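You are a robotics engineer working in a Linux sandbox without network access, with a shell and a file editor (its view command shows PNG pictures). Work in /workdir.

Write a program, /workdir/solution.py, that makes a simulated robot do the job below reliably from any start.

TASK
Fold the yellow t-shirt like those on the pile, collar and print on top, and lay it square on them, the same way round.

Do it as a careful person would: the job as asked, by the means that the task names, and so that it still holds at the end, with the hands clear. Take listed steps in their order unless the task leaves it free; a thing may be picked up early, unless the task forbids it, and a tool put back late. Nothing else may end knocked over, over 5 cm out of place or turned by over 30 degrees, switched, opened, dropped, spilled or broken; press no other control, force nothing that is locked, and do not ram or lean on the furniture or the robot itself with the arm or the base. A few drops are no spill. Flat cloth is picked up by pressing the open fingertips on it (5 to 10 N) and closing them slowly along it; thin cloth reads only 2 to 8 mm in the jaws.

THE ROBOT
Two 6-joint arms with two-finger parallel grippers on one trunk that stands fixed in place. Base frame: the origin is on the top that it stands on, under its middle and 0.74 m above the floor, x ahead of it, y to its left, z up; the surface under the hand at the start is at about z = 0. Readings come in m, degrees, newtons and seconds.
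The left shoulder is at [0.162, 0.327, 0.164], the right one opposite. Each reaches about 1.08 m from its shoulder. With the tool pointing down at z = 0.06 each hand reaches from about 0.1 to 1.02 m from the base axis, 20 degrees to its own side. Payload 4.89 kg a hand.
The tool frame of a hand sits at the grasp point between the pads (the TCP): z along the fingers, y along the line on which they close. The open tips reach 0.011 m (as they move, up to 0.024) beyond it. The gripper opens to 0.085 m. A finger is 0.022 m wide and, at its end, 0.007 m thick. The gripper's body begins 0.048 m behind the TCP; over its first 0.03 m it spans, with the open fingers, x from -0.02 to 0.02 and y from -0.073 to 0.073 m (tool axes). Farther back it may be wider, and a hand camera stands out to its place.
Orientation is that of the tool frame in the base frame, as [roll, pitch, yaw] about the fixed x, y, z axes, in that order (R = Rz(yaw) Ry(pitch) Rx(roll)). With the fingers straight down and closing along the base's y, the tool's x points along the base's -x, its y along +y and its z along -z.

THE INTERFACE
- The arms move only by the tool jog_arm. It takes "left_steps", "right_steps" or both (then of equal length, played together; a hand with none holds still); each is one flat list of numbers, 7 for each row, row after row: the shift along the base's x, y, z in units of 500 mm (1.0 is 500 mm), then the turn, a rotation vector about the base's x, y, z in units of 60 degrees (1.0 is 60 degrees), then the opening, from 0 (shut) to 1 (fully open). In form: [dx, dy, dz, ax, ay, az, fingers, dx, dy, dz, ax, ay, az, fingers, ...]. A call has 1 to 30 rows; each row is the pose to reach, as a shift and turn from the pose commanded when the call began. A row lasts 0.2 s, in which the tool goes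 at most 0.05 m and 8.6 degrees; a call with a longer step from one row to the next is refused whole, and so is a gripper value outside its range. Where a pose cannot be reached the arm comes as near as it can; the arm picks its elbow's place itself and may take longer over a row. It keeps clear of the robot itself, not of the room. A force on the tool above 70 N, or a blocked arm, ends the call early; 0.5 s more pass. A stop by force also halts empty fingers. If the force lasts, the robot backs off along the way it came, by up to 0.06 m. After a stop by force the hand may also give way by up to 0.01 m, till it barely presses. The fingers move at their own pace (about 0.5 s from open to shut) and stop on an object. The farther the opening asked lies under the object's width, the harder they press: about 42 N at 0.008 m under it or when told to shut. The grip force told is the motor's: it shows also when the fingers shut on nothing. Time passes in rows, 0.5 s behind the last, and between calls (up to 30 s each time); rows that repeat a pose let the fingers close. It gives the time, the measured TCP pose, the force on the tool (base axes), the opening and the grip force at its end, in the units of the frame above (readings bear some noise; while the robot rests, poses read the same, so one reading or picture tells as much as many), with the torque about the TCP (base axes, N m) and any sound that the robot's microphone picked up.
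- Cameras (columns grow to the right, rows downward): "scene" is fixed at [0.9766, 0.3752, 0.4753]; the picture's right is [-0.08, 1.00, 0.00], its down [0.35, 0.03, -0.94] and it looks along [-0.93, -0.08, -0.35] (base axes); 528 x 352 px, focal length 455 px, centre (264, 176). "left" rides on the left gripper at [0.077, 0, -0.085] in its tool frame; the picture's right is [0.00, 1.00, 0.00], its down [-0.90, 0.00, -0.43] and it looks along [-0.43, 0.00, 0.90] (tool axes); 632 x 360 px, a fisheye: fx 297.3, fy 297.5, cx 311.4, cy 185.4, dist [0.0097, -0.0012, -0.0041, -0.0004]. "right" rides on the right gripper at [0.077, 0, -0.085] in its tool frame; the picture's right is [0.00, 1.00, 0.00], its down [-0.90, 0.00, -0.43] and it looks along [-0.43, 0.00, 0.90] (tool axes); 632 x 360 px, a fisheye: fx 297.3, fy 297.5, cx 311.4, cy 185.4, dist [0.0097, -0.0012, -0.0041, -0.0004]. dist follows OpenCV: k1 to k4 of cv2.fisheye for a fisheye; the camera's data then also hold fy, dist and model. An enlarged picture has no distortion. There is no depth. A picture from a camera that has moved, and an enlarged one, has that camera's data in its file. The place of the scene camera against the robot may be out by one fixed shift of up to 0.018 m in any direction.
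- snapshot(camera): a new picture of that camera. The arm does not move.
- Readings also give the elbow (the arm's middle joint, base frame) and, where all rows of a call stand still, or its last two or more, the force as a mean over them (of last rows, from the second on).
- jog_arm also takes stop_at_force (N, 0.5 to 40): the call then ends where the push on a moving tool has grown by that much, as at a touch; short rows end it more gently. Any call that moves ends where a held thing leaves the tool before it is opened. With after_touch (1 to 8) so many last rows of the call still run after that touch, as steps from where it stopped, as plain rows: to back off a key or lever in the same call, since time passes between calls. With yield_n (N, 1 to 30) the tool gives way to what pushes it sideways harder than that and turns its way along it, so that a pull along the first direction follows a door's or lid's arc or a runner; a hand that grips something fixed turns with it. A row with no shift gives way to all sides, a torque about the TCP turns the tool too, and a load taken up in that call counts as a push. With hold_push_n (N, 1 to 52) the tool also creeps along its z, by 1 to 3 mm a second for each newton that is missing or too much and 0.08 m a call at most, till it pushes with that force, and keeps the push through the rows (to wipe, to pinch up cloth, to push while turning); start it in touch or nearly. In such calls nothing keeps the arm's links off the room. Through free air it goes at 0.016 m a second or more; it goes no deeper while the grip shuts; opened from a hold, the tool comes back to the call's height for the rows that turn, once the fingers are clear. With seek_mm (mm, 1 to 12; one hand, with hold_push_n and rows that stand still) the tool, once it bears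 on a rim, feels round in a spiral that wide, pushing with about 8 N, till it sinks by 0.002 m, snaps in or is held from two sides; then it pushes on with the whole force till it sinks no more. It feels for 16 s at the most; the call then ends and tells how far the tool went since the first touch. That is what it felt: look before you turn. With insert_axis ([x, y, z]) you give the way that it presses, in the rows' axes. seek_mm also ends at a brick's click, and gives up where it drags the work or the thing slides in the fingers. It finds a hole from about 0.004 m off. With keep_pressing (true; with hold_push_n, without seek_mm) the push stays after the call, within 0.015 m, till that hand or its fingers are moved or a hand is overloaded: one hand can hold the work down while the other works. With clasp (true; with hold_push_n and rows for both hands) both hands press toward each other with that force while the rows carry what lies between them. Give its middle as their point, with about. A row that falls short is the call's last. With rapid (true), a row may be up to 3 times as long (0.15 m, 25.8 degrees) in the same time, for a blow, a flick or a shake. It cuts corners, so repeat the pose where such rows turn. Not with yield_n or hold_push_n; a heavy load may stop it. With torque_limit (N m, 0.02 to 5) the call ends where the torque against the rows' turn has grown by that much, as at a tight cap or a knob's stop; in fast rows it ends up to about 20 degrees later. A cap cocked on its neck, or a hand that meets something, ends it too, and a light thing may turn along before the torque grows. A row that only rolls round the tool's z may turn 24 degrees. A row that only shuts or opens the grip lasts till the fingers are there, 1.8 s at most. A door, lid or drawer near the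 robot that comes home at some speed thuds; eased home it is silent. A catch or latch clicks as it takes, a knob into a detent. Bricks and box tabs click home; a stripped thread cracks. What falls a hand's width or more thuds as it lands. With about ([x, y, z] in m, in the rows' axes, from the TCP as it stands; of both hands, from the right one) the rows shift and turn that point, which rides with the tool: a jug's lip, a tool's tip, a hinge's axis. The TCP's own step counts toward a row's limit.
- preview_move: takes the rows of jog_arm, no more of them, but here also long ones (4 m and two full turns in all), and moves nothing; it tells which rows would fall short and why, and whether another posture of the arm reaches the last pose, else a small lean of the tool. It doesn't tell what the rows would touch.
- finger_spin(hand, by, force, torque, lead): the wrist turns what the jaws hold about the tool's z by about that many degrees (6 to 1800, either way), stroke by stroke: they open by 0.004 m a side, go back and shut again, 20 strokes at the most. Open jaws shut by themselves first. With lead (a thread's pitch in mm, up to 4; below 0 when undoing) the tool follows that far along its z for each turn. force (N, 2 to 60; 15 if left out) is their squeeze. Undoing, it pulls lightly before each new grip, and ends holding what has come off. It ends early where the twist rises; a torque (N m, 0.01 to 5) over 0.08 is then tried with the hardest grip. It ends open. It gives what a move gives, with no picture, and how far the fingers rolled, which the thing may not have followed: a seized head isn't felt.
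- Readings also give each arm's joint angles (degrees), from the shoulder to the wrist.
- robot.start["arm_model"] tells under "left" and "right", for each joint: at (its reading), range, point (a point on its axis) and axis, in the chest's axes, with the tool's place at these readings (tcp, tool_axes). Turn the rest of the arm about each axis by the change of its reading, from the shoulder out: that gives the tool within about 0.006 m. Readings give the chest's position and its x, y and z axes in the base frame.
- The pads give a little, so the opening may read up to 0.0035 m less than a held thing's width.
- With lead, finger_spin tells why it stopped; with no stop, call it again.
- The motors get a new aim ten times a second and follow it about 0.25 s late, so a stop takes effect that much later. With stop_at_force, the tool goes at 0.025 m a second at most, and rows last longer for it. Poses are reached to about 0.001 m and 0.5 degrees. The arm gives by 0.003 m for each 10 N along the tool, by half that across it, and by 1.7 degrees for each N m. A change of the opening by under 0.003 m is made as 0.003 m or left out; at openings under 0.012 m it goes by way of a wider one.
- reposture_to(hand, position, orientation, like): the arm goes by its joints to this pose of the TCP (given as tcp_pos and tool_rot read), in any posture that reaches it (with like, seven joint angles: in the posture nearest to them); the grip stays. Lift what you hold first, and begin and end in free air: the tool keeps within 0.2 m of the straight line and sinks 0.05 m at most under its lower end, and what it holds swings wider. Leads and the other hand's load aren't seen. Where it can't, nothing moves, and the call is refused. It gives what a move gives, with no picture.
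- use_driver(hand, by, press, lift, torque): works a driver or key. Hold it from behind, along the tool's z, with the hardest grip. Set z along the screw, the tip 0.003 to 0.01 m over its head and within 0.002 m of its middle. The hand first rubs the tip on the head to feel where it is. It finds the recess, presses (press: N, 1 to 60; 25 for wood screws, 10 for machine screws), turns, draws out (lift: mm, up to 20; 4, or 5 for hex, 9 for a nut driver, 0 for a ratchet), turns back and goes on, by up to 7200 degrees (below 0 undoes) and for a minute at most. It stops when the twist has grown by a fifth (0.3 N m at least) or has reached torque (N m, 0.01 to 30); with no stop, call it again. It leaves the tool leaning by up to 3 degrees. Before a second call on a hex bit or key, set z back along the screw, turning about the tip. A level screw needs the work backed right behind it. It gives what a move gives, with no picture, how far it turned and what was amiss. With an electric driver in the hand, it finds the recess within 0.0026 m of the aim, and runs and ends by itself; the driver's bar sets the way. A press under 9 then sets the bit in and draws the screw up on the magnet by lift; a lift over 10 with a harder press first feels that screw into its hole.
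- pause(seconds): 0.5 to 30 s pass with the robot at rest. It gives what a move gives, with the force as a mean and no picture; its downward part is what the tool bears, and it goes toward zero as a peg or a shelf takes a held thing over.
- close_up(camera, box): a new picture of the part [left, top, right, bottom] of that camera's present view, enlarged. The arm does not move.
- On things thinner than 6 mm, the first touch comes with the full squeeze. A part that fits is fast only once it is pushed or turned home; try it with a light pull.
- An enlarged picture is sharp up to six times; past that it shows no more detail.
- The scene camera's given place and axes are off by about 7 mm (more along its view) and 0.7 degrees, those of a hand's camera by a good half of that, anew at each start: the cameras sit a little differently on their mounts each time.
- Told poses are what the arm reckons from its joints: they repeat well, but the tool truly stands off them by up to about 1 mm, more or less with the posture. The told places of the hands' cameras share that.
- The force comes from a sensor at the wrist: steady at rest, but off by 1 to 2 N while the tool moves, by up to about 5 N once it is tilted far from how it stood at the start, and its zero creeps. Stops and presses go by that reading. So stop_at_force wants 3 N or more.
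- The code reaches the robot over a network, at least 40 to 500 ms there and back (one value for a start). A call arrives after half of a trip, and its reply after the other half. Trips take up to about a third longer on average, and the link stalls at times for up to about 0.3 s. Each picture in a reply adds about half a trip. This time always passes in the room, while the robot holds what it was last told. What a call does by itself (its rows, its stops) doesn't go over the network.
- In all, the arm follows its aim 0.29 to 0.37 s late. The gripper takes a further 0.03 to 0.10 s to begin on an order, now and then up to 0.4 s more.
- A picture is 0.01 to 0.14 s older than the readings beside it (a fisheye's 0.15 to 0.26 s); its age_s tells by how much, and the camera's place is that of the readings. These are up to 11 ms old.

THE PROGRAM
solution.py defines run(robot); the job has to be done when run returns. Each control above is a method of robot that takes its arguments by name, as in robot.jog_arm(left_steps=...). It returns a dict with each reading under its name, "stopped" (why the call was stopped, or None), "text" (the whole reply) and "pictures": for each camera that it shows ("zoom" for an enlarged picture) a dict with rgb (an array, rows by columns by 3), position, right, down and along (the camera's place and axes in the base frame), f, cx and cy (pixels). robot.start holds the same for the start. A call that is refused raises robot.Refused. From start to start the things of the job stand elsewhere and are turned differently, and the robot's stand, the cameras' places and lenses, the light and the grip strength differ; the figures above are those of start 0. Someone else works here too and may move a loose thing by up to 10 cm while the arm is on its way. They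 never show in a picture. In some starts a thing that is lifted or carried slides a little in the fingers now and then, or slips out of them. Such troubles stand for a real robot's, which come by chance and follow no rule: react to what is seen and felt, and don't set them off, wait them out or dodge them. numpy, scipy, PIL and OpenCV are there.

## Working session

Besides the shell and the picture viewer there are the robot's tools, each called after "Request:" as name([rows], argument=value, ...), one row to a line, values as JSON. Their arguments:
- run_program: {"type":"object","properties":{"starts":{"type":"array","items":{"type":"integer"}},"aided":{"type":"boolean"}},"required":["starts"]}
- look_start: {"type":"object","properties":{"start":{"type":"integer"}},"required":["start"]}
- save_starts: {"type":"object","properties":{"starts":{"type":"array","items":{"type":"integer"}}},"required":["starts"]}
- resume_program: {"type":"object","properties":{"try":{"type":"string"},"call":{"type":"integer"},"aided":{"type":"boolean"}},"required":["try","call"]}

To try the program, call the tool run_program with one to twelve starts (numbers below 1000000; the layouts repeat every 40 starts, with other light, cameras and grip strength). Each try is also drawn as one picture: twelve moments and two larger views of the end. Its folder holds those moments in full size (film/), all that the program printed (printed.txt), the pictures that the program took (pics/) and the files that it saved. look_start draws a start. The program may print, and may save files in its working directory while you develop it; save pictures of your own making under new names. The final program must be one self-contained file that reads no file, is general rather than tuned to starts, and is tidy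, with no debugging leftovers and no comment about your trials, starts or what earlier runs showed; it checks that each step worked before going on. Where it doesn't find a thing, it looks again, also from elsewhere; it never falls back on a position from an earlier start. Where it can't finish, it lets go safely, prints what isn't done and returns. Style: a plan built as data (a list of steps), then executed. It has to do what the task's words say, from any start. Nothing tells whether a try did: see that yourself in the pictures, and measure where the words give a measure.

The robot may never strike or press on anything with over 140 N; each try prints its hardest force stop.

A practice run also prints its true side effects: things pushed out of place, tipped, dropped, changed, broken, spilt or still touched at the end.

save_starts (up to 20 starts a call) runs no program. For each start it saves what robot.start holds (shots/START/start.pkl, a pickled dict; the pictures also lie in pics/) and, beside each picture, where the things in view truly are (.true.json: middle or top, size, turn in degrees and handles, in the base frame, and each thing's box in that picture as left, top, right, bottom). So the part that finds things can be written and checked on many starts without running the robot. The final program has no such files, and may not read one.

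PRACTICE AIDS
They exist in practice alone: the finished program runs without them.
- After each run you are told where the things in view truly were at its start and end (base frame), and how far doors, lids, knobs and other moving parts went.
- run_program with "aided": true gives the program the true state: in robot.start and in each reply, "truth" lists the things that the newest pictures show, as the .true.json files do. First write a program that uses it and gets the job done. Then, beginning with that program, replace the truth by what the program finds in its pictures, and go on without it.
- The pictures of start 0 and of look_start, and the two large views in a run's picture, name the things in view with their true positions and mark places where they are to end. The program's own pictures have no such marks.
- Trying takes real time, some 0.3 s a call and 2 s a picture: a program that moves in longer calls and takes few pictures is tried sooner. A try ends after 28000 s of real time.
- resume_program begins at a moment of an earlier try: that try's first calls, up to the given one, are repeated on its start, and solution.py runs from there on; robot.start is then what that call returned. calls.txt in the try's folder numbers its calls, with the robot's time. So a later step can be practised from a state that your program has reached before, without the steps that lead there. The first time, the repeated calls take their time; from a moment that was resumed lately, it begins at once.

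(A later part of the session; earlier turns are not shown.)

```bash
cd /workdir/dev; cat motion.py stroke.py
```

```text
import re
import dev  # DEV
import numpy as np
from scipy.spatial.transform import Rotation

# ---------------------------------------------------------------- arms
# A hand's pose is [x, y, z, yaw, pitch, roll, opening]; a "frame" stacks the left and the right pose.
HANDS = ("left", "right")
SIDE = np.array([1.0, -1.0])
X, Y, Z, YAW, PITCH, ROLL, GRIP = range(7)
UP = np.array([0.0, 0.0, 1.0])
BASES = np.array([[0.06, 0.42, 0.164], [0.06, -0.42, 0.164]])
JAW_SPAN = 0.085
# Capsules: base, shoulder, upper arm, elbow, forearm, two wrist links, hand, knuckles, camera, fingers.
LINK_RADIUS = np.array([0.07, 0.06, 0.06, 0.065, 0.04, 0.04, 0.04, 0.04, 0.028, 0.025, 0.018])
MAST = np.array([[[0.0, 0.0, 0.0], [-0.03, 0.0, 0.0]], [[0.0, 0.0, 0.09], [-0.05, 0.0, 1.0]]])
MAST_RADIUS = np.array([0.05, 0.035])
KEEP_CLEAR = 0.028


def dot(a, b):
    return np.einsum("...i,...i->...", a, b)


def norm(v):
    return np.sqrt(dot(v, v))


def unit(v):
    return v / np.maximum(norm(v), 1e-9)[..., None]


def heading(degrees):
    a = np.radians(degrees)
    return np.stack([np.cos(a), np.sin(a)], -1)


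def bearing(v):
    return np.degrees(np.arctan2(v[..., 1], v[..., 0]))


def wrap(degrees, period=360.0):
    return (degrees + period / 2) % period - period / 2


def across(v):
    """The vector turned a quarter turn to its left."""
    return np.stack([-v[..., 1], v[..., 0]], -1)


class Box:
    """A rectangle on the table; its first axis has the given bearing."""

    def __init__(self, centre, angle, half=(0, 0)):
        self.centre, self.angle, self.half = np.asarray(centre, float), angle, np.asarray(half, float)
        self.axes = np.array([heading(angle), heading(angle + 90)])

    def local(self, places):
        return (places - self.centre) @ self.axes.T

    def place(self, local):
        return self.centre + np.asarray(local, float) @ self.axes

    def outside(self, places):
        """How far places lie outside the box (below zero: inside)."""
        return np.maximum(*np.moveaxis(abs(self.local(places)) - self.half, -1, 0))


def tool_axes(pose):
    """The tool's axes as the columns of a matrix; pitch tips the fingers forward, roll to the left."""
    cy, cp, cr = np.moveaxis(np.cos(np.radians(pose[..., YAW:GRIP])), -1, 0)
    sy, sp, sr = np.moveaxis(np.sin(np.radians(pose[..., YAW:GRIP])), -1, 0)
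    ahead, left = np.stack([cy, sy, 0 * cy], -1), np.stack([-sy, cy, 0 * cy], -1)
    y = cr[..., None] * left + sr[..., None] * UP
    down = sr[..., None] * left - cr[..., None] * UP
    z = cp[..., None] * down + sp[..., None] * ahead
    return np.stack([np.cross(y, z), y, z], -1)


def tip_reach(opening):
    """How far the fingertips stand beyond the TCP."""
    return np.interp(opening, [0, 0.25, 0.5, 0.75, 1], [0.0238, 0.0238, 0.022, 0.0174, 0.0102])


def segment_gaps(a0, a1, b0, b1):
    """The distance from each segment of one set to each segment of another."""
    a, u, b, v = (np.asarray(p, np.float32) for p in (a0, a1 - a0, b0, b1 - b0))
    bt, vt = np.swapaxes(b, -1, -2), np.swapaxes(v, -1, -2)
    uu, vv, uv = dot(u, u)[..., None], dot(v, v)[..., None, :], u @ vt
    uw, vw = dot(u, a)[..., None] - u @ bt, a @ vt - dot(v, b)[..., None, :]
    ww = dot(a, a)[..., None] + dot(b, b)[..., None, :] - 2 * (a @ bt)
    s = np.clip((uv * vw - vv * uw) / np.maximum(uu * vv - uv * uv, 1e-9), 0, 1)
    t = np.clip((uv * s + vw) / vv, 0, 1)
    s = np.clip((uv * t - uw) / uu, 0, 1)
    return np.sqrt(np.maximum(ww + s * (s * uu + 2 * (uw - t * uv)) + t * (t * vv - 2 * vw), 0))


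def arm_links(frames):
    """Both arms' capsules (starts, ends) and how far they stay inside their joint limits (as metres)."""
    axes, tcp, side = tool_axes(frames), frames[..., :3], SIDE[:, None]
    x, y, z = axes[..., 0], axes[..., 1], axes[..., 2]
    wrist = tcp - 0.242 * z
    radius = norm((wrist - BASES)[..., :2])
    azimuth = bearing(wrist - BASES) + SIDE * np.degrees(np.arcsin(np.minimum(0.134 / radius, 1)))
    out = np.concatenate([heading(azimuth), 0 * radius[..., None]], -1)
    inward = side * np.cross(out, UP)
    link = unit(side * np.cross(inward, z))
    fore_end = wrist - 0.1 * link - 0.127 * inward
    r, h = dot(fore_end - BASES, out), fore_end[..., 2] - BASES[:, 2]
    span = np.hypot(r, h)
    bend = np.arccos(np.clip((span ** 2 - 0.425 ** 2 - 0.392 ** 2) / (2 * 0.425 * 0.392), -1, 1))
    lean = np.arctan2(r, h) - np.arctan2(0.392 * np.sin(bend), 0.425 + 0.392 * np.cos(bend))
    elbow = BASES + 0.425 * (np.sin(lean)[..., None] * out + np.cos(lean)[..., None] * UP)
    twist = np.degrees(np.arctan2(dot(y, link), -dot(x, link)))
    twist = azimuth - frames[..., YAW] + wrap(twist - azimuth + frames[..., YAW])
    base, half = BASES + 0 * tcp, 0.025 + 0.025 * frames[..., GRIP:]
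    knuckle, camera = tcp - 0.06 * z, tcp - 0.095 * z + 0.075 * x
    links = [(base - 0.164 * UP, base), (base, base + 0.158 * inward),
             (base + 0.138 * inward, elbow + 0.138 * inward), (elbow + 0.027 * inward, elbow + 0.147 * inward),
             (elbow, fore_end), (fore_end - 0.02 * inward, fore_end + 0.12 * inward),
             (wrist - 0.11 * link, wrist + 0.01 * link), (wrist - 0.02 * z, tcp - 0.09 * z),
             (knuckle - half * y, knuckle + half * y), (camera - 0.01 * y, camera + 0.01 * y),
             (tcp - 0.05 * z, tcp + 0.012 * z)]
    slack = np.min([0.805 - span, span - 0.15, radius - 0.15, (168 - abs(twist)) / 500,
                    (np.degrees(lean) + 49) / 500, (0.9 - abs(dot(inward, z))) / 5], 0)
    return np.stack([a for a, _ in links], -2), np.stack([b for _, b in links], -2), slack


def margins(a, b, slack):
    """The room that the left arm has, that the right arm has, and that is left between them."""
    def least(gaps, radii, other_radii):
        return (gaps - radii[:, None] - other_radii).min((-1, -2)) - KEEP_CLEAR
    own = least(segment_gaps(a[..., 6:, :], b[..., 6:, :], a[..., :3, :], b[..., :3, :]), LINK_RADIUS[6:], LINK_RADIUS[:3])
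    mast = least(segment_gaps(a[..., 2:, :], b[..., 2:, :], *MAST), LINK_RADIUS[2:], MAST_RADIUS)
    other = least(segment_gaps(a[..., 0, :, :], b[..., 0, :, :], a[..., 1, :, :], b[..., 1, :, :]), LINK_RADIUS, LINK_RADIUS)
    table = (np.minimum(a[..., 4:10, Z], b[..., 4:10, Z]) - LINK_RADIUS[4:10]).min(-1) - 0.021
    return np.concatenate([np.min([slack, own, mast, table], 0), other[..., None]], -1)


def clearance(frames):
    return margins(*arm_links(frames)).min(-1)


def overreach(a, b, table):
    """How far each arm gets out past the table's rim, where furniture may stand; higher up it may go farther."""
    places = np.stack([b, (a + b) / 2])
    past_rim = table.outside(places[..., :2]) - np.interp(places[..., Z], (0.42, 0.6), (0.04, 0.2))
    past_shoulder = norm((places - BASES[:, None])[..., :2]) - 0.22
    return (np.minimum(past_rim, past_shoulder) + LINK_RADIUS).max((0, -1)).clip(0)


def crowding(frames, table):
    """Costs of the left arm, the right arm and the pair, which grow as they near their limits or an obstacle."""
    a, b, slack = arm_links(frames)
    costs = (np.maximum(0.015 - margins(a, b, slack), 0) / 0.01) ** 2
    costs[..., :2] += np.minimum(overreach(a, b, table) / 0.04, 3) ** 2
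    return costs


def rows_through(frames, step, turn=None):
    """Frames in straight steps no longer than step (m) and turn (degrees), without the first."""
    turn = turn or step * 165
    rows = []
    for a, b in zip(frames[:-1], frames[1:]):
        d = b - a
        n = int(np.ceil(max(norm(d[:, :3]).max() / step, norm(d[:, YAW:GRIP]).max() / turn, 1) - 1e-6))
        rows += [a + d * (k + 1) / n for k in range(n)]
    return np.array(rows)


class Setback(Exception):
    """A step did not work."""


class Blocked(Setback):
    """A motion did not get where it was meant to, or lost its load."""


class Missed(Blocked):
    """The hands did not get hold of the cloth, which still lies as it did."""


class Arms:
    def __init__(self, robot):
        self.robot = robot
        self.reply = robot.start
        self.frame, self.trail = np.zeros((2, 7)), []
        self.frame[:, GRIP] = [0.0 if self.read(h, "grip_force") > 5 else min(self.read(h, "gripper_width") / JAW_SPAN, 1)
                               for h in (0, 1)]
        self.resync()

    def read(self, hand, name):
        return np.array(self.reply[f"{HANDS[hand]}_{name}"], float)

    def resync(self):
        """Takes the measured poses as the commanded ones."""
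        for h in (0, 1):
            axes = Rotation.from_euler("xyz", self.read(h, "tool_rot"), degrees=True).as_matrix()
            y = axes[:, 1]
            yaw = bearing(y) - 90
            ahead = np.append(heading(yaw), 0)
            near = bearing(self.read(h, "tcp_pos") - BASES[h]) + 15 * SIDE[h]
            near = self.frame[h, YAW] if self.frame[h, :3].any() else near
            pitch = np.degrees(np.arcsin(np.clip(axes[:, 2] @ ahead, -1, 1)))
            self.frame[h, :GRIP] = [*self.read(h, "tcp_pos"), near + wrap(yaw - near), pitch, np.degrees(np.arcsin(y[2]))]

    def steps(self, rows):
        shift = (rows[..., :3] - self.frame[:, :3]) / 0.5
        turn = tool_axes(rows) @ np.swapaxes(tool_axes(self.frame), -1, -2)
        turn = Rotation.from_matrix(turn.reshape(-1, 3, 3)).as_rotvec(degrees=True).reshape(shift.shape) / 60
        flat = np.concatenate([shift, turn, np.clip(rows[..., GRIP:], 0, 1)], -1)
        return {f"{name}_steps": flat[:, h].ravel().round(5).tolist() for h, name in enumerate(HANDS)}

    def play(self, rows, **options):
        """Plays rows; True if the hands got to the last one."""
        rows = np.asarray(rows)
        while len(rows):
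            turned = abs(rows[:30, :, YAW] - self.frame[:, YAW]).max(-1) > 150
            n = turned.argmax() if turned.any() else 30
            part, rows = rows[:n], rows[n:]
            try:
                self.reply = self.robot.jog_arm(**self.steps(part), **options)
            except self.robot.Refused:
                return False
            self.frame = part[-1].copy()
            dev.trace(self.reply)  # DEV
            off = max(norm(self.read(h, "tcp_pos") - self.frame[h, :3]) for h in (0, 1))
            short = max(map(float, re.findall(r"short by ([\d.]+) m", self.reply["text"])), default=0)
            if short: dev.log('SHORT', [l for l in self.reply["text"].split('\n') if 'short by' in l])  # DEV
            if self.reply["stopped"] or short > 0.012 or off > 0.025:
                self.resync()
                self.trail += list(part[:norm(part[..., :3] - self.frame[:, :3]).sum(-1).argmin()])
                return False
            self.trail += list(part)
        return True

    def move(self, frames, step=0.048, leeway=0.0):
        """Goes through the frames, and goes on where a hand falls short of its way by no more than the leeway."""
        while len(frames):
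            rows = rows_through([self.frame, *frames], step)
            if self.play(rows, **({"rapid": True} if step > 0.05 else {})):
                return
            off = norm(rows[..., :3] - self.frame[:, :3]).max(-1)
            if self.reply["stopped"] or off.min() >= leeway:
                raise Blocked("an arm was stopped" if self.reply["stopped"] else "a hand fell short")
            frames = rows[off.argmin() + 1:]
from motion import *
from itertools import product, takewhile

# ---------------------------------------------------------------- strokes
# A stroke is a list of marks. A mark says for one or two grips where the fingertips are, which way the outer
# finger lies from the inner one (facing), how far the fingers lean that way, their gap, and how far they may tilt.
FACING, LEAN, GAP, FREE = 3, 4, 5, 6
# A tilt is a hand's pitch, roll and yaw away from what its mark says; these few stand for all in rough judgements.
TRIAL_TILTS = np.array([[(0, 0, 0)] * 2] + [[(left, 0, 0), (right, 0, 0)] for left, right in product((-30, 30), repeat=2)]
                       + [[(0, left, 0), (0, right, 0)] for left, right in product((-30, 30), repeat=2)], float)
EITHER_ORDER = ((0, 1), (1, 0))
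PARKED = np.array([[0.30, 0.62, 0.42, 30, 0, 0, 1], [0.30, -0.62, 0.42, -30, 0, 0, 1]], float)


def mark(places, height, facing, lean=0.0, gap=0.0, free=48.0):
    m = np.zeros((len(places), 7))
    m[:, :2] = places
    for column, value in zip((Z, FACING, LEAN, GAP, FREE), (height, facing, lean, gap, free)):
        m[:, column] = value
    return m


def hand_poses(marks, turn, tilts):
    """The poses that put a hand's lowest fingertip on the marks, with the hand turned by a multiple of 180 degrees."""
    shape = np.broadcast_shapes(marks.shape[:-1], tilts.shape[:-1], np.shape(turn))
    pose = np.zeros(shape + (7,))
    pose[..., YAW] = marks[..., FACING] - 90 + turn + tilts[..., 2]
    pose[..., PITCH] = tilts[..., 0]
    pose[..., ROLL] = (marks[..., LEAN] + tilts[..., 1]) * np.cos(np.radians(turn))
    pose[..., GRIP] = marks[..., GAP] / JAW_SPAN
    axes = tool_axes(pose)
    pose[..., :3] = marks[..., :3] - axes[..., 2] * tip_reach(pose[..., GRIP])[..., None]
    pose[..., Z] += 0.009 * abs(axes[..., 2, 0]) + (marks[..., GAP] / 2 + 0.004) * abs(axes[..., 2, 1])
    return pose


def hand_turns(marks, hand):
    """The two half-turn choices that keep a hand's last joint nearest to the middle of its range."""
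    wish = bearing(marks[..., :2] - BASES[hand, :2]) + 20 * SIDE[hand] - (marks[..., FACING] - 90)
    low = np.floor((wish.max(-1) + wish.min(-1)) / 360) * 180
    return low, low + 180


def choices(stroke, orders=EITHER_ORDER):
    """Every choice of hands and of their half turns for a stroke."""
    return [(hands, turns) for hands in orders
            for turns in product(*[hand_turns(stroke[..., k, :], h) for k, h in enumerate(hands)])]


def tilt_limits(stroke):
    free = stroke[..., FREE]
    return np.stack([free, np.minimum(3 * (free - 24), 48), free / 2], -1)


def tilted_frames(stroke, hands, turns, tilts):
    """Frames for each mark of one or more strokes and each of the tilts."""
    turns = np.stack(np.broadcast_arrays(*turns), -1)[..., None, None, :]
    return hand_poses(stroke[..., None, :, :], turns, tilts)[..., hands, :]


def rough_costs(strokes, hands, turns, table):
    """The crowding at each mark, with each arm tilted as suits it best."""
    limits = tilt_limits(strokes)[..., None, :, :]
    costs = crowding(tilted_frames(strokes, hands, turns, TRIAL_TILTS.clip(-limits, limits)), table)
    return (costs + 0.1 * TRIAL_TILTS.any((1, 2))[:, None]).min(-2)


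def rough_cost(strokes, hands, turns, table):
    return np.sqrt(rough_costs(strokes, hands, turns, table).sum(-1).max(-1))


def least_rough_cost(strokes, table, orders=EITHER_ORDER):
    """The rough cost of strokes with the hands and half turns that suit them best."""
    costs = [np.min([rough_costs(strokes, *choice, table).max(-2) for choice in choices(strokes, [hands])[::3]], 0)
             for hands in orders]
    return np.sqrt(np.sum(costs, -1).min(0))


def cheapest_path(costs, changes):
    """Dynamic programming: one option for each mark, given their costs and those of going from one to the next."""
    total, came_from = costs[0], []
    for cost, change in zip(costs[1:], changes):
        ways = total[:, None] + change
        came_from.append(ways.argmin(0))
        total = ways.min(0) + cost
    picks = [total.argmin()]
    for back in came_from[::-1]:
        picks.insert(0, back[picks[0]])
    return picks


class Way:
    """A stroke done with given hands and half turns, the hands tilted where they need it."""

    def __init__(self, stroke, hands, turns, table):
        self.marks, self.hands, self.turns = stroke, hands, turns
        random, limits = np.random.default_rng(0), tilt_limits(stroke)[:, None]
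        lengths = norm(np.diff(stroke[..., :3], axis=0)).max(-1) + 1e-4
        stiffness = 2e-5 * (1 / lengths + 1e3 * (lengths < 0.02))[:, None, None]
        tilts, long, found = np.zeros((len(stroke), 1, 2, 3)), lengths > 0.02, []
        for spread in (30, 30, 20, 20, 15, 10, 10, 6, 6, 4):
            nudges = random.normal(0, spread, (60, 2, 3)) * (random.random((60, 2, 3)) < 0.4)
            tilts = np.concatenate([tilts, tilts / 2, tilts + nudges], 1).clip(-limits, limits)
            frames, flat = tilted_frames(stroke, hands, turns, tilts), tilts.reshape(*tilts.shape[:2], 6)
            costs = crowding(frames, table).sum(-1) + 0.3 * ((tilts / (limits + 1)) ** 2).sum((-1, -2))
            halfway = crowding((frames[:-1] + frames[1:])[long] / 2, table).sum(-1)
            steps = flat[:-1, :, None] - flat[1:, None]
            changes = stiffness * dot(steps, steps)
            changes[long] += (halfway[:, None] + halfway[..., None]) / 2
            picks = np.arange(len(stroke)), cheapest_path(costs, changes)
            tilts, rows = tilts[picks][:, None], rows_through(frames[picks], 0.04)
            cost = np.sqrt(crowding(rows, table).sum(-1).max()) + np.mean(tilts ** 2) / 200
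            found.append((cost + 100 * (clearance(rows).min() < 0.002), frames[picks]))
            if cost < 0.15:
                break
        self.cost, self.frames = min(found, key=lambda option: option[0])
        self.clear = self.cost < 100
        self.room = clearance(rows_through(self.frames, 0.04)).min()  # DEV


def best_way(marks, table, allowed=lambda hands, turns: True):
    """The easiest clear way to do a stroke; None if there is none."""
    stroke, ways = np.array(marks), []
    options = [(rough_cost(stroke, *choice, table), choice) for choice in choices(stroke) if allowed(*choice)]
    for tried, (rough, choice) in enumerate(sorted(options), 1):
        if rough > 13 or any(way.cost < 0.3 * tried for way in ways):
            break
        way = Way(stroke, *choice, table)
        ways += [way] if way.clear else []
    return min(ways, key=lambda way: way.cost, default=None)


def placed(marks, origins, angles):
    """Marks given in a frame of their own, set down at each of many origins and bearings."""
    out = np.repeat(np.array(marks)[None], len(angles), 0)
    ahead = heading(angles)[:, None, None]
    out[..., :2] = origins[:, None, None] + out[..., X, None] * ahead + out[..., Y, None] * across(ahead)
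    out[..., FACING] += angles[:, None, None]
    return out


def pinch_marks(edges, facing, depth=0.034, height=0.0):
    """Marks that come down across an edge and shut toward the inner finger, which stays where it lands."""
    inner, wide = edges - heading(facing) * depth, depth + 0.005

    def at(gap, z, free=24):
        return mark(inner + heading(facing) * gap / 2, height + z, facing, 0, gap, free)
    gaps = (wide, (2 * wide + 0.013) / 3, (wide + 0.026) / 3, 0.013, 0.007, 0, 0)
    return [at(wide, 0.12, 36), at(wide, 0.04), at(wide, 0.012)] + [at(gap, 0.0005) for gap in gaps]


def release_marks(held, way):
    """Marks that open a little and draw the fingers off the cloth along the way given."""
    marks = []
    for along, up, gap in ((0.003, 0.001, 0.012), (0.007, 0.002, 0.024), (0.014, 0.005, 0.024), (0.03, 0.02, 0.024),
                           (0.04, 0.06, 0.024), (0.04, 0.12, 0.024)):
        marks.append(mark(held[:, :2] + heading(way) * along, held[:, Z] + up, held[:, FACING], held[:, LEAN], gap, 36))
    return marks


def turn_over_marks(held, reach, land, lean=30.0, arch=0.8):
    """Marks that carry the held edge over in an arch, inward by twice the reach."""
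    inward = -heading(held[:, FACING]) * np.reshape(reach, (-1, 1))
    return [mark(held[:, :2] + inward * (1 - np.cos(t)), arch * np.asarray(reach) * np.sin(t) + land * t / np.pi,
                 held[:, FACING], lean * max(2 * t / np.pi - 1, 0), free=36)
            for t in np.radians([20, 45, 70, 90, 110, 135, 160, 180])]


def duration(frames):
    d = np.diff(frames, axis=0)
    return np.maximum(norm(d[..., :3]), norm(d[..., YAW:GRIP]) / 165).max(-1).sum()


def route(start, goal, table):
    """The quickest clear way through free air from one frame to another, as a list of frames."""
    random = np.random.default_rng(0)
    routes = [[goal]]
    for _ in range(150):
        stops = []
        for _ in range(random.integers(1, 3)):
            stop = start + (goal - start) * random.choice([0, 0.5, 1], (2, 1))
            for h in np.flatnonzero(random.random(2) < 0.5):
                azimuth = SIDE[h] * random.uniform(-60, 30)
                stop[h, :3] = [*BASES[h, :2] + heading(azimuth) * random.uniform(0.3, 0.5), random.uniform(0.15, 0.45)]
                stop[h, PITCH:GRIP] = 0
            stops.append(stop)
        routes.append(stops + [goal])
    routes.sort(key=lambda r: duration([start] + r) + 0.05 * len(r))
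    ends, costs = np.array([start, goal]), []
    for stops in routes:
        rows = rows_through([start] + stops, 0.04)
        tight = clearance(rows).min() < min(0.004, clearance(ends).min() - 0.002)
        costs.append(crowding(rows, table).sum(-1).max() + 100 * tight)
        if costs[-1] < crowding(ends, table).sum(-1).max() + 1.5:
            break
    return routes[np.argmin(costs)]
```

```bash
cd /workdir/dev; cat vision.py shirt.py; cat build.py fake.py fakeall.sh t14.py t29.py dev.py
```

```text
import cv2
from scipy import ndimage
from scipy.optimize import least_squares, minimize
from stroke import *

# ---------------------------------------------------------------- pictures
CAMERA_IN_TOOL = np.array([0.077, 0.0, -0.085])
# The blue, purple, green and red dot of the print: place (toward the collar, to its left) and tint against the cloth.
PRINT_DOTS = 0.0215 * heading(np.array([30.0, -30.0, 90.0, -90.0]))
PRINT_TINTS = unit(np.array([[-0.46, 0.87], [0.22, 0.92], [-0.65, -0.38], [0.62, 0.08]]))
MIDDLE_FROM_PRINT = np.array([0.021, -0.003])
PILE_HALF = np.array([0.112, 0.091])
PILE_TOP = 0.038


class Grid:
    """A raster on the table: columns run along x, rows along y."""

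    def __init__(self, centre, half, step):
        self.step, self.origin = step, np.asarray(centre, float) - half
        columns, rows = np.ceil(2 * np.broadcast_to(half, 2) / step).astype(int)
        self.points = self.place(np.stack(np.meshgrid(np.arange(columns), np.arange(rows)), -1))

    def place(self, pixels):
        return self.origin + self.step * np.asarray(pixels, float)

    def sample(self, image, places):
        column, row = np.moveaxis((places - self.origin) / self.step, -1, 0)
        return ndimage.map_coordinates(np.asarray(image, np.float32), [row, column], order=1, mode="nearest")


class Picture:
    def __init__(self, data, hand):
        self.data, self.hand = data, hand
        self.told_axes = np.stack([data["right"], data["down"], data["along"]], -1)

    def camera(self, mounts):
        """The camera's place and axes, given the shift and turn of each camera on its mount."""
        shift, turn = mounts[self.hand].reshape(2, 3)
        return self.data["position"] + self.told_axes @ shift, self.told_axes @ Rotation.from_rotvec(turn).as_matrix()

    def pixels(self, mounts, places, height):
        position, axes = self.camera(mounts)
        x, y, z = np.moveaxis((places - position[:2]) @ axes[:2] + (height - position[2]) * axes[2], -1, 0)
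        scale = 1 / np.maximum(z, 1e-6)
        if self.data.get("model") == "fisheye":
            off_axis = np.hypot(x, y) + 1e-9
            angle = np.minimum(np.arctan2(off_axis, z), 1.4)
            scale = angle * np.polyval([*self.data["dist"][::-1], 1], angle ** 2) / off_axis
        return np.stack([self.data["cx"] + self.data["f"] * x * scale,
                         self.data["cy"] + self.data.get("fy", self.data["f"]) * y * scale], -1)

    def from_above(self, mounts, grid, height=0.0):
        """The picture drawn on the grid, as if all that it shows lay at this height; black where it shows nothing."""
        pixels = np.clip(self.pixels(mounts, grid.points, height), -9, 9999).astype(np.float32)
        return cv2.remap(self.data["rgb"], pixels, None, cv2.INTER_LINEAR).astype(np.float32)


def blur(image, sigma):
    return cv2.GaussianBlur(np.asarray(image, np.float32), (0, 0), sigma)


def disc(radius):
    return cv2.getStructuringElement(cv2.MORPH_ELLIPSE, (2 * radius + 1,) * 2)


def yellowness(image):
    return (0.4 * image[..., 0] + 0.6 * image[..., 1] - image[..., 2]) * (image[..., 0] > 0.8 * image[..., 1])


def balanced(image, where):
    """The image with its colours relative to that of the bare table, which fills much of the given part."""
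    colours = image[where & (image.min(-1) > 10)][::7]
    colours = colours[colours[:, 2] > 0.55 * np.percentile(colours[:, 2], 85)]
    warmth = colours[:, 1] / colours[:, 2]
    return image / np.median(colours[abs(warmth / np.percentile(warmth, 30) - 1) < 0.04], 0)


def find_table(images, grid):
    """The table top as a box, from the teal line round its rim; None where too little of that line shows."""
    line = 0
    for image in images:
        image = balanced(image, norm(grid.points - (0.22, 0)) < 0.25) + 0.1
        teal = np.minimum(image[..., 1], 1.1 * image[..., 2]) / image[..., 0]
        ridge = cv2.morphologyEx(blur(teal, 0.7), cv2.MORPH_TOPHAT, disc(4))
        line = line + ((ridge > 0.1) & (teal > 1.1) & (image[..., 1] > 0.5))
    places, weights = grid.points[line > 0], np.minimum(line[line > 0], 3) / 3
    edges = np.arange(0.04, 1.3, 0.004)
    angles = np.arange(0, 90, 0.5)[:, None] + [0, 90, 180, 270]
    votes = np.array([np.histogram(places @ way, edges, weights=weights)[0] for way in heading(angles.ravel())])
    votes = ndimage.gaussian_filter1d(votes, 1, axis=-1).reshape(*angles.shape, -1)
    votes = (votes - ndimage.median_filter(votes, (1, 1, 21))) * grid.step
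    best = votes.max(-1).sum(-1).argmax()
    seen = votes[best].max(-1) > 0.1
    if seen.sum() < 2:
        return None
    far = np.where(seen, edges[votes[best].argmax(-1)] + 0.002, np.where(heading(angles[best])[:, 0] < 0.3, 0.6, 0.4))
    middle = (far[:2] - far[2:]) / 2 @ heading(angles[best, :2])
    return Box(middle, angles[best, 0], (far[:2] + far[2:]) / 2)


def find_mounts(pictures, images, grid, table):
    """Each hand camera's true seat on its mount, from where the table's marks show in different pictures."""
    layers, pairs = [], []
    top = table.outside(grid.points) < -0.01
    for image in images:
        image = balanced(image, top)
        grey = blur(image.mean(-1), 0.7) + 0.05
        plain = top & (yellowness(blur(image, 2)) < 0.12) & (abs(np.log(blur(grey, 4))) < 0.45)
        plain = cv2.erode(plain.astype(np.uint8), disc(12))
        layers.append((np.clip(128 + 400 * (grey / blur(grey, 5) - 1), 0, 255).astype(np.uint8), plain))
    for i, j in zip(*np.triu_indices(len(images), 1)):
        marks = cv2.goodFeaturesToTrack(layers[i][0], 60, 0.03, 10, mask=layers[i][1] & layers[j][1])
        if marks is not None:
            there, found, _ = cv2.calcOpticalFlowPyrLK(layers[i][0], layers[j][0], marks, None, maxLevel=2)
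            back = cv2.calcOpticalFlowPyrLK(layers[j][0], layers[i][0], there, None, maxLevel=2)[0]
            good = (found > 0) & (norm(back - marks) < 0.3) & (norm(there - marks) * grid.step < 0.03)
            pairs.append(((i, grid.place(marks[good])), (j, grid.place(there[good]))))

    def corrected(mounts, index, places):
        picture = pictures[index]
        rays = (np.pad(places, ((0, 0), (0, 1))) - picture.data["position"]) @ picture.told_axes
        position, axes = picture.camera(mounts)
        rays = rays @ axes.T
        return position[:2] - rays[:, :2] * position[2] / rays[:, 2:]

    def misfit(values):
        mounts = values.reshape(2, 6) * np.repeat([0.004, 0.007], 3)
        return np.concatenate([values / 2] + [(corrected(mounts, *a) - corrected(mounts, *b)).ravel() / 0.001
                                              for a, b in pairs])
    values = least_squares(misfit, np.zeros(12), loss="soft_l1").x
    fit = least_squares(misfit, values, loss="cauchy")
    return fit.x.reshape(2, 6) * np.repeat([0.004, 0.007], 3)


def tints(image, grid):
    """How much each spot stands out from its surroundings in the tint of each dot of the print."""
    logs = np.log(image + 0.1)
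    chroma = np.stack([logs[..., 0] - logs[..., 1], logs[..., 2] - logs[..., 1]], -1)
    return np.moveaxis((blur(chroma, 0.003 / grid.step) - blur(chroma, 0.016 / grid.step)) @ PRINT_TINTS.T, -1, 0)


def find_prints(image, grid, where, least=0.15):
    """The prints whose dots show at least this strongly, each as the box that a folded shirt with this print would fill."""
    maps = tints(image, grid)

    def strengths(centre, angle):
        dots = centre[..., None, :] + PRINT_DOTS @ np.stack([heading(angle), heading(angle + 90)], -2)
        return np.stack([grid.sample(maps[k], np.atleast_2d(dots[..., k, :])) for k in range(4)], -1)

    blue = maps[0] * where
    peaks = (blue == ndimage.maximum_filter(blue, int(0.03 / grid.step))) & (blue > 0.1)
    angles, found = np.arange(0, 360, 10.0), []
    for spot in grid.points[peaks][np.argsort(-blue[peaks])[:25]]:
        centres = spot - 0.0215 * heading(angles + 30)
        weakest = strengths(centres, angles).min(-1)
        if weakest.max() > 0.04:
            start = np.append(centres[weakest.argmax()] * 1000, angles[weakest.argmax()])
            fit = minimize(lambda v: -strengths(v[:2] / 1000, v[2]).sum(), start, method="Nelder-Mead",
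                           options={"initial_simplex": start + 3 * np.eye(4, 3), "xatol": 0.1}).x
            if strengths(fit[:2] / 1000, fit[2]).min() > least:
                found.append(Box(Box(fit[:2] / 1000, fit[2]).place(MIDDLE_FROM_PRINT), wrap(fit[2]), PILE_HALF))
    return found


def cloth_mask(image, grid, table):
    """Where yellow cloth shows, its print included.

    Yellow stains on the table are paler than the cloth beside them; past the rim, cloth is brighter than the floor."""
    image, outside = blur(image, 0.8), table.outside(grid.points)
    yellow = yellowness(image)
    sure = (outside < 0) & (yellow > 0.15)
    if not sure.any():
        return sure
    level, light = np.median(yellow[sure]), np.median(image[sure, 1])
    needed = np.maximum(0.42 * level * np.clip(image[..., 1] / (0.6 * light), 0.5, 1), 0.1)
    mask = (yellow > needed) & ((outside < 0) | (outside < 0.1) & (image[..., 1] > 0.65 * light))
    nearby = blur(yellow * mask, 0.015 / grid.step) / (blur(mask, 0.015 / grid.step) + 1e-6)
    core = (mask & (yellow > 0.75 * nearby)).astype(np.uint8)
    core = cv2.morphologyEx(core, cv2.MORPH_OPEN, disc(max(round(0.003 / grid.step), 1)))
    core = cv2.morphologyEx(core, cv2.MORPH_CLOSE, disc(round(0.008 / grid.step)))
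    return ndimage.binary_fill_holes(mask & (cv2.dilate(core, disc(max(round(0.002 / grid.step), 1))) > 0))


def find_pile(image, grid, table, last_seen):
    """The top shirt of the pile: a print in the midst of a patch of cloth of a folded shirt's size."""
    image = balanced(image, table.outside(grid.points) < 0)
    cloth, best, best_fit = cloth_mask(image, grid, table), None, 0.5
    for box in find_prints(image, grid, cloth, 0.06):
        outside = box.outside(grid.points)
        filled, ringed = cloth[outside < -0.02].mean(), cloth[abs(outside - 0.03) < 0.01].mean()
        near = last_seen is None or norm(box.centre - last_seen.centre) < 0.13 and abs(wrap(box.angle - last_seen.angle)) < 35
        if near and filled > 0.95 and 1 - ringed > best_fit:
            best, best_fit = box, 1 - ringed
    return best


class Cloth:
    """The loose shirt from above: its mask, where it would not show, and its outline in even steps, counter-clockwise."""
    STEP = 0.002

    def __init__(self, image, grid, mask, hidden):
        self.image, self.grid, self.mask, self.hidden = image, grid, mask, hidden
        self.area, self.centre = mask.sum() * grid.step ** 2, grid.points[mask].mean(0)
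        rim = max(cv2.findContours(mask.astype(np.uint8), cv2.RETR_EXTERNAL, cv2.CHAIN_APPROX_NONE)[0], key=len)
        rim = rim if cv2.contourArea(rim, oriented=True) > 0 else rim[::-1]
        rim = ndimage.gaussian_filter1d(grid.place(rim[:, 0]), 2, axis=0, mode="wrap")
        run = np.cumsum(norm(rim - np.roll(rim, 1, 0)))
        even = np.arange(0, run[-1], self.STEP)
        self.outline = np.stack([np.interp(even, run, rim[:, k], period=run[-1]) for k in (0, 1)], -1)

    def bends(self, steps):
        """The bearing on which the outline comes to each of its places, and by how much it turns left there."""
        coming = bearing(self.outline - np.roll(self.outline, steps, 0))
        return coming, wrap(np.roll(coming, -steps) - coming)

    def corners(self):
        """The outline's convex corners: their indices, and the bearings in which they point."""
        coming, turn = self.bends(15)
        index = np.flatnonzero((turn == ndimage.maximum_filter1d(turn, 25, mode="wrap")) & (turn > 30))
        return index, coming[index] + turn[index] / 2 - 90

    def facings(self):
        """The bearing in which the outline faces outward at each of its places."""
        return bearing(np.roll(self.outline, -10, 0) - np.roll(self.outline, 10, 0)) - 90

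    def reach(self, frame, axis, levels):
        """The lowest and the highest coordinate of the cloth along an axis of the frame, at levels of the other."""
        local = frame.local(self.outline)
        near = abs(local[:, 1 - axis] - np.reshape(levels, (-1, 1))) < 0.003
        return np.where(near, local[:, axis], np.inf).min(-1), np.where(near, local[:, axis], -np.inf).max(-1)


def find_cloth(image, grid, table, hidden):
    """The largest patch of yellow cloth on the table, apart from the hidden places; None if there is none."""
    outside = table.outside(grid.points)
    image = balanced(image, outside < 0)
    labels, count = ndimage.label(cloth_mask(image, grid, table) & ~hidden)
    sizes = np.bincount(labels[outside < 0], minlength=count + 2)[1:]
    return Cloth(image, grid, labels == sizes.argmax() + 1, hidden) if sizes.max() * grid.step ** 2 > 0.008 else None


def hidden_share(frames, hand, places):
    """The share of places on the table that a hand's camera cannot see in each frame."""
    axes, tcp = tool_axes(frames[..., hand, :]), frames[..., hand, None, :3]
    camera = tcp + (axes @ CAMERA_IN_TOOL)[..., None, :]
    targets = np.pad(places, ((0, 0), (0, 1)))
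    x, y, z = np.moveaxis((targets - camera) @ axes, -1, 0)
    down, along = -0.9 * x - 0.43 * z, -0.43 * x + 0.9 * z
    off_axis = np.hypot(y, down)
    column, row = np.degrees(np.arctan2(off_axis, along)) / off_axis * np.array([abs(y), down])
    hidden = (column > 55) | (abs(row) > 33) | (row > 8 - np.maximum(column - 30, 0) / 3) & (column > 15)
    a, b, _ = arm_links(frames)
    for h, links in ((hand, slice(0, 5)), (1 - hand, slice(0, 11))):
        gaps = segment_gaps(camera, targets, a[..., h, links, :], b[..., h, links, :])
        hidden |= (gaps < LINK_RADIUS[links] + 0.01).any(-1)
    return hidden.mean(-1)


def viewpoint(places, now, table):
    """The hand and the frame from which to look at places on the table: all in sight, and from right above."""
    middle, best = (places.min(0) + places.max(0)) / 2, []
    for hand in (0, 1):
        azimuth, frames, slants = bearing(middle - BASES[hand, :2]), [], []
        for back, turn, height, (reach, swing) in product((0, 0.08, 0.16, 0.26, -0.1), range(-90, 91, 30), (0.52, 0.45),
                                                          ((0.3, 40), (0.3, 85), (0.36, 0))):
            frame, yaw = PARKED.copy(), azimuth + turn
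            swing *= SIDE[1 - hand]
            frame[1 - hand, [X, Y, YAW]] = [*BASES[1 - hand, :2] + reach * heading(swing), swing]
            pitch = -20 + 90 * back * np.cos(np.radians(turn))
            frame[hand] = [*middle - back * heading(azimuth) + 0.1 * heading(yaw), height, yaw, pitch, 0, 1]
            frames.append(frame)
            slants.append(abs(back) + 0.52 - height)
        frames = np.array(frames)
        effort = norm(frames[..., :3] - now[:, :3]).max(-1) + abs(frames[..., YAW] - now[:, YAW]).max(-1) / 165
        cost = 20 * hidden_share(frames, hand, places) + 6 * np.array(slants) + 0.5 * effort
        cost += 0.3 * crowding(frames, table).sum(-1) + 10 * (clearance(frames) < 0.008)
        best.append((cost.min(), hand, frames[cost.argmin()]))
    return min(best, key=lambda option: option[0])[1:]
from vision import *

# ---------------------------------------------------------------- the shirt's shape
# Half the width of the flat shirt, by distance from its hem.
PROFILE = np.array([(0, 0.159), (0.08, 0.159), (0.16, 0.159), (0.23, 0.162), (0.26, 0.186), (0.3, 0.197),
                    (0.34, 0.182), (0.38, 0.133), (0.425, 0.05)])
SHIRT_LENGTH, PRINT_FROM_HEM = 0.425, 0.305
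PATTERN_GRID = Grid((0.2, 0), np.array([0.4, 0.36]), 0.008)
PATTERN = (abs(PATTERN_GRID.points[..., Y]) < np.interp(PATTERN_GRID.points[..., X], *PROFILE.T, left=-1, right=-1))


class Hem:
    """Two corners of the outline taken for the hem: how well a flat shirt then fits the cloth, and how likely it is."""

    def __init__(self, cloth, corners, facings, notch, prints):
        self.corners, self.facings = corners, facings
        self.width = norm(corners[1] - corners[0])
        self.frame = Box(corners.mean(0), bearing(corners[1] - corners[0]) + 90)
        self.fit = self.likeness = 0.0
        for shear in np.arange(-0.3, 0.31, 0.06):
            local = PATTERN_GRID.points + PATTERN_GRID.points[..., :1] * (0, shear)
            shown, hidden = (cloth.grid.sample(layer, self.frame.place(local)) for layer in (cloth.mask, cloth.hidden))
            wrong = abs(shown - PATTERN) * (1 - 0.8 * hidden)
            weights = np.clip(1.6 - abs(local[..., X]) / 0.25, 0.3, None)
            self.fit = max(self.fit, 1 - wrong.sum() / PATTERN.sum() - 0.2 * abs(shear))
            self.likeness = max(self.likeness, 1 - (wrong * weights).sum() / weights[PATTERN].sum() - 0.2 * abs(shear))
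        self.likeness -= abs(self.width - 2 * PROFILE[0, 1]) + notch / 400
        for box in prints:
            off = norm(self.frame.local(box.centre) - (PRINT_FROM_HEM, 0)) + abs(wrap(box.angle - self.frame.angle)) / 400
            self.likeness += max(0.25 - 1.3 * off, -0.25)

    def lies_at(self, places):
        """From 1, where the corners are at these two places, down to 0."""
        return np.interp(norm(self.corners[:, None] - places).min(0).mean(), (0.04, 0.1), (1, 0))


def find_hems(cloth, prints):
    """Every pair of corners that could be the hem; a notch near them tells of a sleeve or the collar."""
    index, facings = cloth.corners()
    corners, turns, hems = cloth.outline[index], cloth.bends(25)[1], []
    for i, j in product(range(len(index)), repeat=2):
        chord, steps = norm(corners[j] - corners[i]), (index[j] - index[i]) % len(turns)
        if 0.17 < chord < 0.36 and steps * cloth.STEP < 1.35 * chord:
            notch = -turns.take(index[i] + np.arange(-75, steps + 75), mode="wrap").min(initial=0)
            hems.append(Hem(cloth, corners[[i, j]], facings[[i, j]], notch, prints))
    return hems


def centre_line(cloth, hem):
    """The frame from the middle of the hem toward the middle of the collar."""
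    frame = hem.frame
    for _ in range(2):
        local = frame.local(cloth.grid.points[cloth.mask])
        neck = local[local[:, X] > local[:, X].max() - 0.025]
        collar = frame.place([local[:, X].max(), np.percentile(neck[:, Y], (3, 97)).mean()])
        frame = Box(frame.centre, bearing(collar - frame.centre))
    return frame
# joins the modules into one file: build.py [dev]
import re,sys
dev=len(sys.argv)>1; parts=[]
for f in ('motion','stroke','vision','shirt','site_','job'):
    lines=[l for l in open(f'/workdir/dev/{f}.py').read().split('\n') if not re.match(r'(import|from) ',l) and (dev or '# DEV' not in l)]
    parts.append('\n'.join(lines).strip('\n'))
head='''"""Folds the loose t-shirt like those on the pile and lays it square on them.

The shirt is lifted with both hands and laid out again until it lies flat on its face. Then its sides are turned in,
its hem is turned up to its collar, and the packet is turned over onto the pile. PLAN, at the end, lists the steps.
"""
import re
from collections import namedtuple
from itertools import product, takewhile

import cv2
import numpy as np
from scipy import ndimage
from scipy.optimize import least_squares, minimize
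from scipy.spatial.transform import Rotation
'''
s=head+'\n'+'\n\n\n'.join(parts)+'\n'
if dev: s+='''
import sys,traceback; sys.path.insert(0,'/workdir/dev'); import dev
real_run=run
def run(robot):
    dev.start()
    try: real_run(robot)
    except Exception: traceback.print_exc(file=sys.stdout)
'''
open('/workdir/solution.py','w').write(s); print(len(s.split('\n')),'lines')
# offline kinematic dry run of the whole job with a made-up shirt
import pickle,time,sys,os,io,contextlib
import job as J
from layouts import *
class A:
    def __init__(s,tb): s.frame=SURVEY[-1].copy(); s.worst=1; s.t=0; s.trail=[]; s.tb=tb; s.over=0
    def move(s,fr,step=0.048,**k):
        r=rows_through([s.frame,*fr],step); s.worst=min(s.worst,clearance(r).min()); s.over=max(s.over,overreach(*arm_links(r)[:2],s.tb).max()); s.frame=r[-1]; s.t+=len(r)*0.2+0.7
    def play(s,r,**k):
        s.frame=r[min(len(r)-1,5)]; return len(r)<6
    def resync(s): pass
    def read(s,h,n): return 0.003 if 'width' in n else 30
dev.show=lambda *a:None; dev.pile=lambda *a:None
G=Grid((0.3,0),np.array([0.6,0.7]),0.002)
def full(p): p=np.array(p); return np.concatenate([p,p[::-1]*(1,-1)])
SH=np.array([(0,0.159),(0.23,0.162),(0.26,0.186),(0.3,0.21),(0.34,0.182),(0.38,0.133),(0.425,0.05)])
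class F(Job):
    def __init__(s,tb,pile,seed):
        s.arms=A(tb); s.random=np.random.default_rng(0); s.r=np.random.default_rng(seed); s.table,s.pile=tb,pile; s.site=Site(tb,pile); s.steps=[]; s.lays=[]; s.failed_picks=[]; s.lenience=0; s.stacked=None
        s.state(Box(s.site.middle-(0.1,0),0,(0,0)),np.array([(-0.03,0.02),(0.05,0.11),(0.15,0.1),(0.2,-0.02),(0.18,-0.12),(0.05,-0.08)]),False)
    def state(s,fr,poly,up): s.fr,s.poly,s.up=fr,poly,up
    def look(s,h=0.0):
        m=np.zeros(G.points.shape[:2],np.uint8); cv2.fillPoly(m,[np.rint((s.fr.place(s.poly)-G.origin)/G.step).astype(np.int32)],1)
        s.cloth=Cloth(None,G,(m>0)&(s.pile.outside(G.points)>0.015),s.pile.outside(G.points)<0.015); J.find_prints=lambda *a:[Box(s.fr.place((0.305,0)),s.fr.angle,PILE_HALF)] if s.up else []
        s.go(*(lambda f:(f,[f]))(viewpoint(fringe(s.cloth.outline,0.03),s.arms.frame,s.table)[1])); return s.cloth
    def look_at_pile(s): return None
    def note_pile(s,p): return True
    def spread(s,g,w,a):
        aim,place,held=Job.spread(s,g,w,a); c=held[:,:2].mean(0); flip=held[0,LEAN]>0; ang=held[0,FACING]-(0 if flip else 180); s.steps.append(aim.name[:3]+'F'*int(flip)+f'{wrap(ang):.0f}')
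        s.lays.append(s.expected); ang+=s.r.normal()*3; up=s.up^flip
        if aim.name=='unravel':
            a2=ang+s.r.choice([0,180])+s.r.uniform(-45,45); s.state(Box(c+0.19*heading(ang)-0.19*heading(a2),a2,(0,0)),full(SH*(0.9,0.9)),bool(s.r.random()<0.5))
        elif aim.name=='untwist': s.state(Box(c+0.34*heading(ang),ang+180,(0,0)),full(SH*(0.85,1)),up)
        else: s.state(Box(c-0.01*heading(ang),ang,(0,0)),full(SH*(0.7 if aim.name=='turn' else 1,1)),up)
        return aim,place,held
    def fold(s,folds):
        folds=list(folds); marks=folds[0]; Job.fold(s,folds); p=s.poly.copy(); facing=marks[0][0,FACING]
        if facing==180: p[:,0]=p[:,0].clip(0.205)
        else: p[:,1]=np.sign(facing)*np.minimum(np.sign(facing)*p[:,1],0.081+p[:,0]*0.036)
        s.poly=p
if __name__=='__main__':
    seed=int(sys.argv[1]); ims=[]
    for k,(tb,pile) in layouts().items():
        if sys.argv[2:] and str(k) not in sys.argv[2:]: continue
        t=time.time(); log=[]; dev.log=lambda *a:log.append(a); res='ok'
        try: j=F(tb,pile,seed+k); ts=time.time()-t
        except Setback as e: print(k,e); continue
        try: j.flatten(); j.fold_side(1); j.fold_side(-1); j.fold_in_half(); j.stack()
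        except Setback as e: res=str(e)
        print(k,res,' '.join(j.steps),f'least {j.site.least_cost:.1f} room {j.arms.worst:.3f} over {j.arms.over:.3f} t {j.arms.t:.0f} cpu {ts:.0f}/{time.time()-t:.0f}','lay',[round(float(a[a.index("cost") +1]),1) for a in [[x if isinstance(x,(str,float)) else 0 for x in a] for a in log if a[0]=='lay']],'fold',[round(float(a[1]),1) for a in log if a[0] in('fold','stack')],*[a for a in log if a[0]=='BLOCKED'],flush=True)
        im,px=canvas(k,tb,pile,170)
        for i,e in enumerate(j.lays): n=len(e)//2; cv2.polylines(im,[px(np.concatenate([e[:n],e[n:][::-1]]))],True,[(200,200,0),(0,160,0),(200,0,200),(255,0,0)][i%4] if i<len(j.lays)-1 else (0,0,255),1)
        cv2.imwrite(f'/tmp/f{k:02d}.png',im)
#!/bin/bash
cd /workdir/dev; s=$1; shift; L=(${@:-1 2 3 4 5 6 7 8 9 10 11 12 13 14 15 16 17 18 19 20 21 22 23 24 25 26 27 28 30 31 32 33 34 35 36 37 38}); A=(); B=()
for i in ${!L[@]}; do if ((i%2)); then A+=(${L[i]}); else B+=(${L[i]}); fi; done
rm -f /tmp/f??.png; export OMP_NUM_THREADS=1 OPENBLAS_NUM_THREADS=1
python3 fake.py $s ${A[@]} > /tmp/fa.txt 2>&1 & python3 fake.py $s ${B[@]} > /tmp/fb.txt 2>&1; wait; sort -n /tmp/fa.txt /tmp/fb.txt
python3 -c "
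from layouts import *
sheet([cv2.imread(f) for f in sorted(glob.glob('/tmp/f??.png'))],7)"
from layouts import *
import sys,time
import site_
L=layouts()
for k in map(int,sys.argv[1:]):
    tb,pile=L[k]
    class S(Site):
        def folding_ways(s,o,a):
            st=folding_strokes(o[None],np.array([a]),s.pile); w=[best_way(x[0],s.table) for x in st]
            print('   ',o,a,[x and (round(float(x.cost),1),x.hands) for x in w], 'rough carry',[round(float(rough_cost(st[3][0],*c,tb)),1) for c in choices(st[3][0])])
            return list(takewhile(bool,w))
    t=time.time()
    try:
        s=S(tb,pile); print(k,'hands',s.hands,s.known['fold',0.16],time.time()-t,'pile',pile.centre,pile.angle)
    except Setback as e: print(k,e,'pile',pile.centre,pile.angle)
from layouts import *
import sys
L=layouts(); k=int(sys.argv[1]); tb,pile=L[k]
Site.folding_places=lambda s:((0,0,np.zeros(1)),0)
s=Site(tb,pile)
G=np.array([(x,y,a) for a in np.arange(-120,-44,5.) for x in np.arange(0.08,0.34,0.01) for y in np.arange(0.05,0.36,0.01)])
o,a=G[:,:2],G[:,2]
st=folding_strokes(o,a,pile); foul=sum(s.fouls_pile(x) for x in st[:3])
P=np.concatenate([np.stack([np.linspace(0,0.425,30),np.interp(np.linspace(0,0.425,30),*PROFILE.T)*sg],-1) for sg in (1,-1)])
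pts=o[:,None]+P[:,:1]*heading(a)[:,None]+P[:,1:]*across(heading(a))[:,None]
mast=norm(pts).min(1); rim=tb.outside(pts).max(1); over=-pile.outside(pts).min(1)
inside=(abs(dot(-o,across(heading(a))))<0.16)&(dot(-o,heading(a))>0)
ok=(foul==0)&(mast>0.052)&(rim<0.015)&~inside; print(ok.sum())
i=np.flatnonzero(ok); rc=np.array([least_rough_cost(x[i][:,[3,14,17]],tb) for x in st]); lay=least_rough_cost(placed(lay_marks((0.144,-0.144),0.41,0.5,KEEP),o[i],a[i])[:,[0,5]],tb)
tot=rc.sum(0)+lay
for n in np.argsort(tot)[:int(sys.argv[2])]:
    j=i[n]; l=placed(lay_marks((0.144,-0.144),0.41,0.5,KEEP),o[[j]],a[[j]])[0]
    print(G[j],'mast %.3f rim %.3f over %.3f'%(mast[j],rim[j],over[j]),np.round(rc[:,n],1),round(lay[n],1),[(lambda w:w and round(float(w.cost),1))(best_way(x,tb)) for x in [l]+[x[j] for x in st[:3]]])
import os,sys,pickle,cv2,numpy as np,time
np.set_printoptions(precision=3,suppress=True,linewidth=200)
N=0; T=None; PILE=None
def start():
    sys.stdout=open('log.txt','w',buffering=1)
    return int(os.getcwd().split('start')[-1].split('_')[0])
def log(*a): print(*[np.round(x,3) if isinstance(x,(float,np.floating)) else x for x in a],flush=True)
def truth(r):
    global T; T=None
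    for t in r.get('truth',[]):
        if 'own_corners' in t: T=t
def draw(c,marks=()):
    im=np.clip(c.image*105,0,255).astype(np.uint8); px=lambda p:tuple(((np.array(p[:2])-c.grid.origin)/c.grid.step).astype(int).tolist())
    for p,col in marks: cv2.circle(im,px(p),7,col,2)
    return np.ascontiguousarray(im.transpose(1,0,2)[::-1,::-1,::-1])
def cloth(job):
    global N; c=job.cloth; N+=1
    pickle.dump(dict(image=c.image.astype(np.float16),origin=c.grid.origin,step=c.grid.step,mask=c.mask,T=T,table=(job.table.centre,job.table.angle,job.table.half),pile=(job.pile.centre,job.pile.angle)),open(f'c{N:02d}.pkl','wb'))
    log('LOOK',N,'t',job.arms.reply['time_s'],'area',c.area,'pile',job.pile.centre,job.pile.angle,T and (T['own_corners'][:2],T['lies_open'],T['top_z']))
    show(c)
def show(c,pts=()):
    m=[(p,(255,0,0)) for p in pts]
    if T: m+=[(p,(0,80,255)) for p in T['own_corners'][:2]]+[(T['neck'],(0,255,0))]
    im=draw(c,m); S=640; h,w=im.shape[:2]; out=np.zeros((max(S,h),max(S,w),3),np.uint8); a,b=(out.shape[0]-h)//2,(out.shape[1]-w)//2; out[a:a+h,b:b+w]=im
    a,b=(out.shape[0]-S)//2,(out.shape[1]-S)//2; cv2.imwrite(f'c{N:02d}.jpg',out[a:a+S,b:b+S])
def pile(job,picture,h):
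    global N; N+=1
    Grid,balanced=[type(job).look.__globals__[n] for n in ("Grid","balanced")]
    g=Grid((0,0),0.16,0.0005); loc=g.points.copy(); g.points=job.pile.place(loc); im=picture.from_above(job.mounts,g,h)
    im=np.clip(balanced(im,np.ones(im.shape[:2],bool))*105,0,255).astype(np.uint8)
    pickle.dump(dict(data=picture.data,hand=picture.hand,mounts=job.mounts,T=T,pile=(job.pile.centre,job.pile.angle),table=(job.table.centre,job.table.angle,job.table.half)),open(f'p{N:02d}.pkl','wb'))
    a=((0.16-np.array([0.1145,0.0945]))/0.0005).astype(int); cv2.rectangle(im,tuple(a.tolist()),tuple((640-a).tolist()),(255,0,0),1)
    cv2.imwrite(f'c{N:02d}.jpg',np.ascontiguousarray(im.transpose(1,0,2)[::-1,::-1,::-1])); log('PILE',N,job.pile.centre,job.pile.angle,T and {k:v for k,v in T.items() if k in('size','centre','yaw','top_z','lies_open')})
CAP=400
def trace(r):
    if r['time_s']>CAP and min(r['left_tcp_pos'][2],r['right_tcp_pos'][2])>0.3 and min(r['left_gripper_width'],r['right_gripper_width'])>0.07: raise RuntimeError('time cap')
    global t0; t0=globals().get('t0',time.time())
    print(f"  [{time.time()-t0:.0f}s t={r['time_s']}]", *[f"{h[0]}:{np.round(r[h+'_tcp_pos'],3).tolist()} F{r[h+'_wrist_force']} w{r[h+'_gripper_width']} g{r[h+'_grip_force']}" for h in ('left','right')], (r['stopped'] or '')[:90], *[l for l in r['text'].split('\n') if 'reach' in l or 'sound' in l or 'hear' in l], flush=True)
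```

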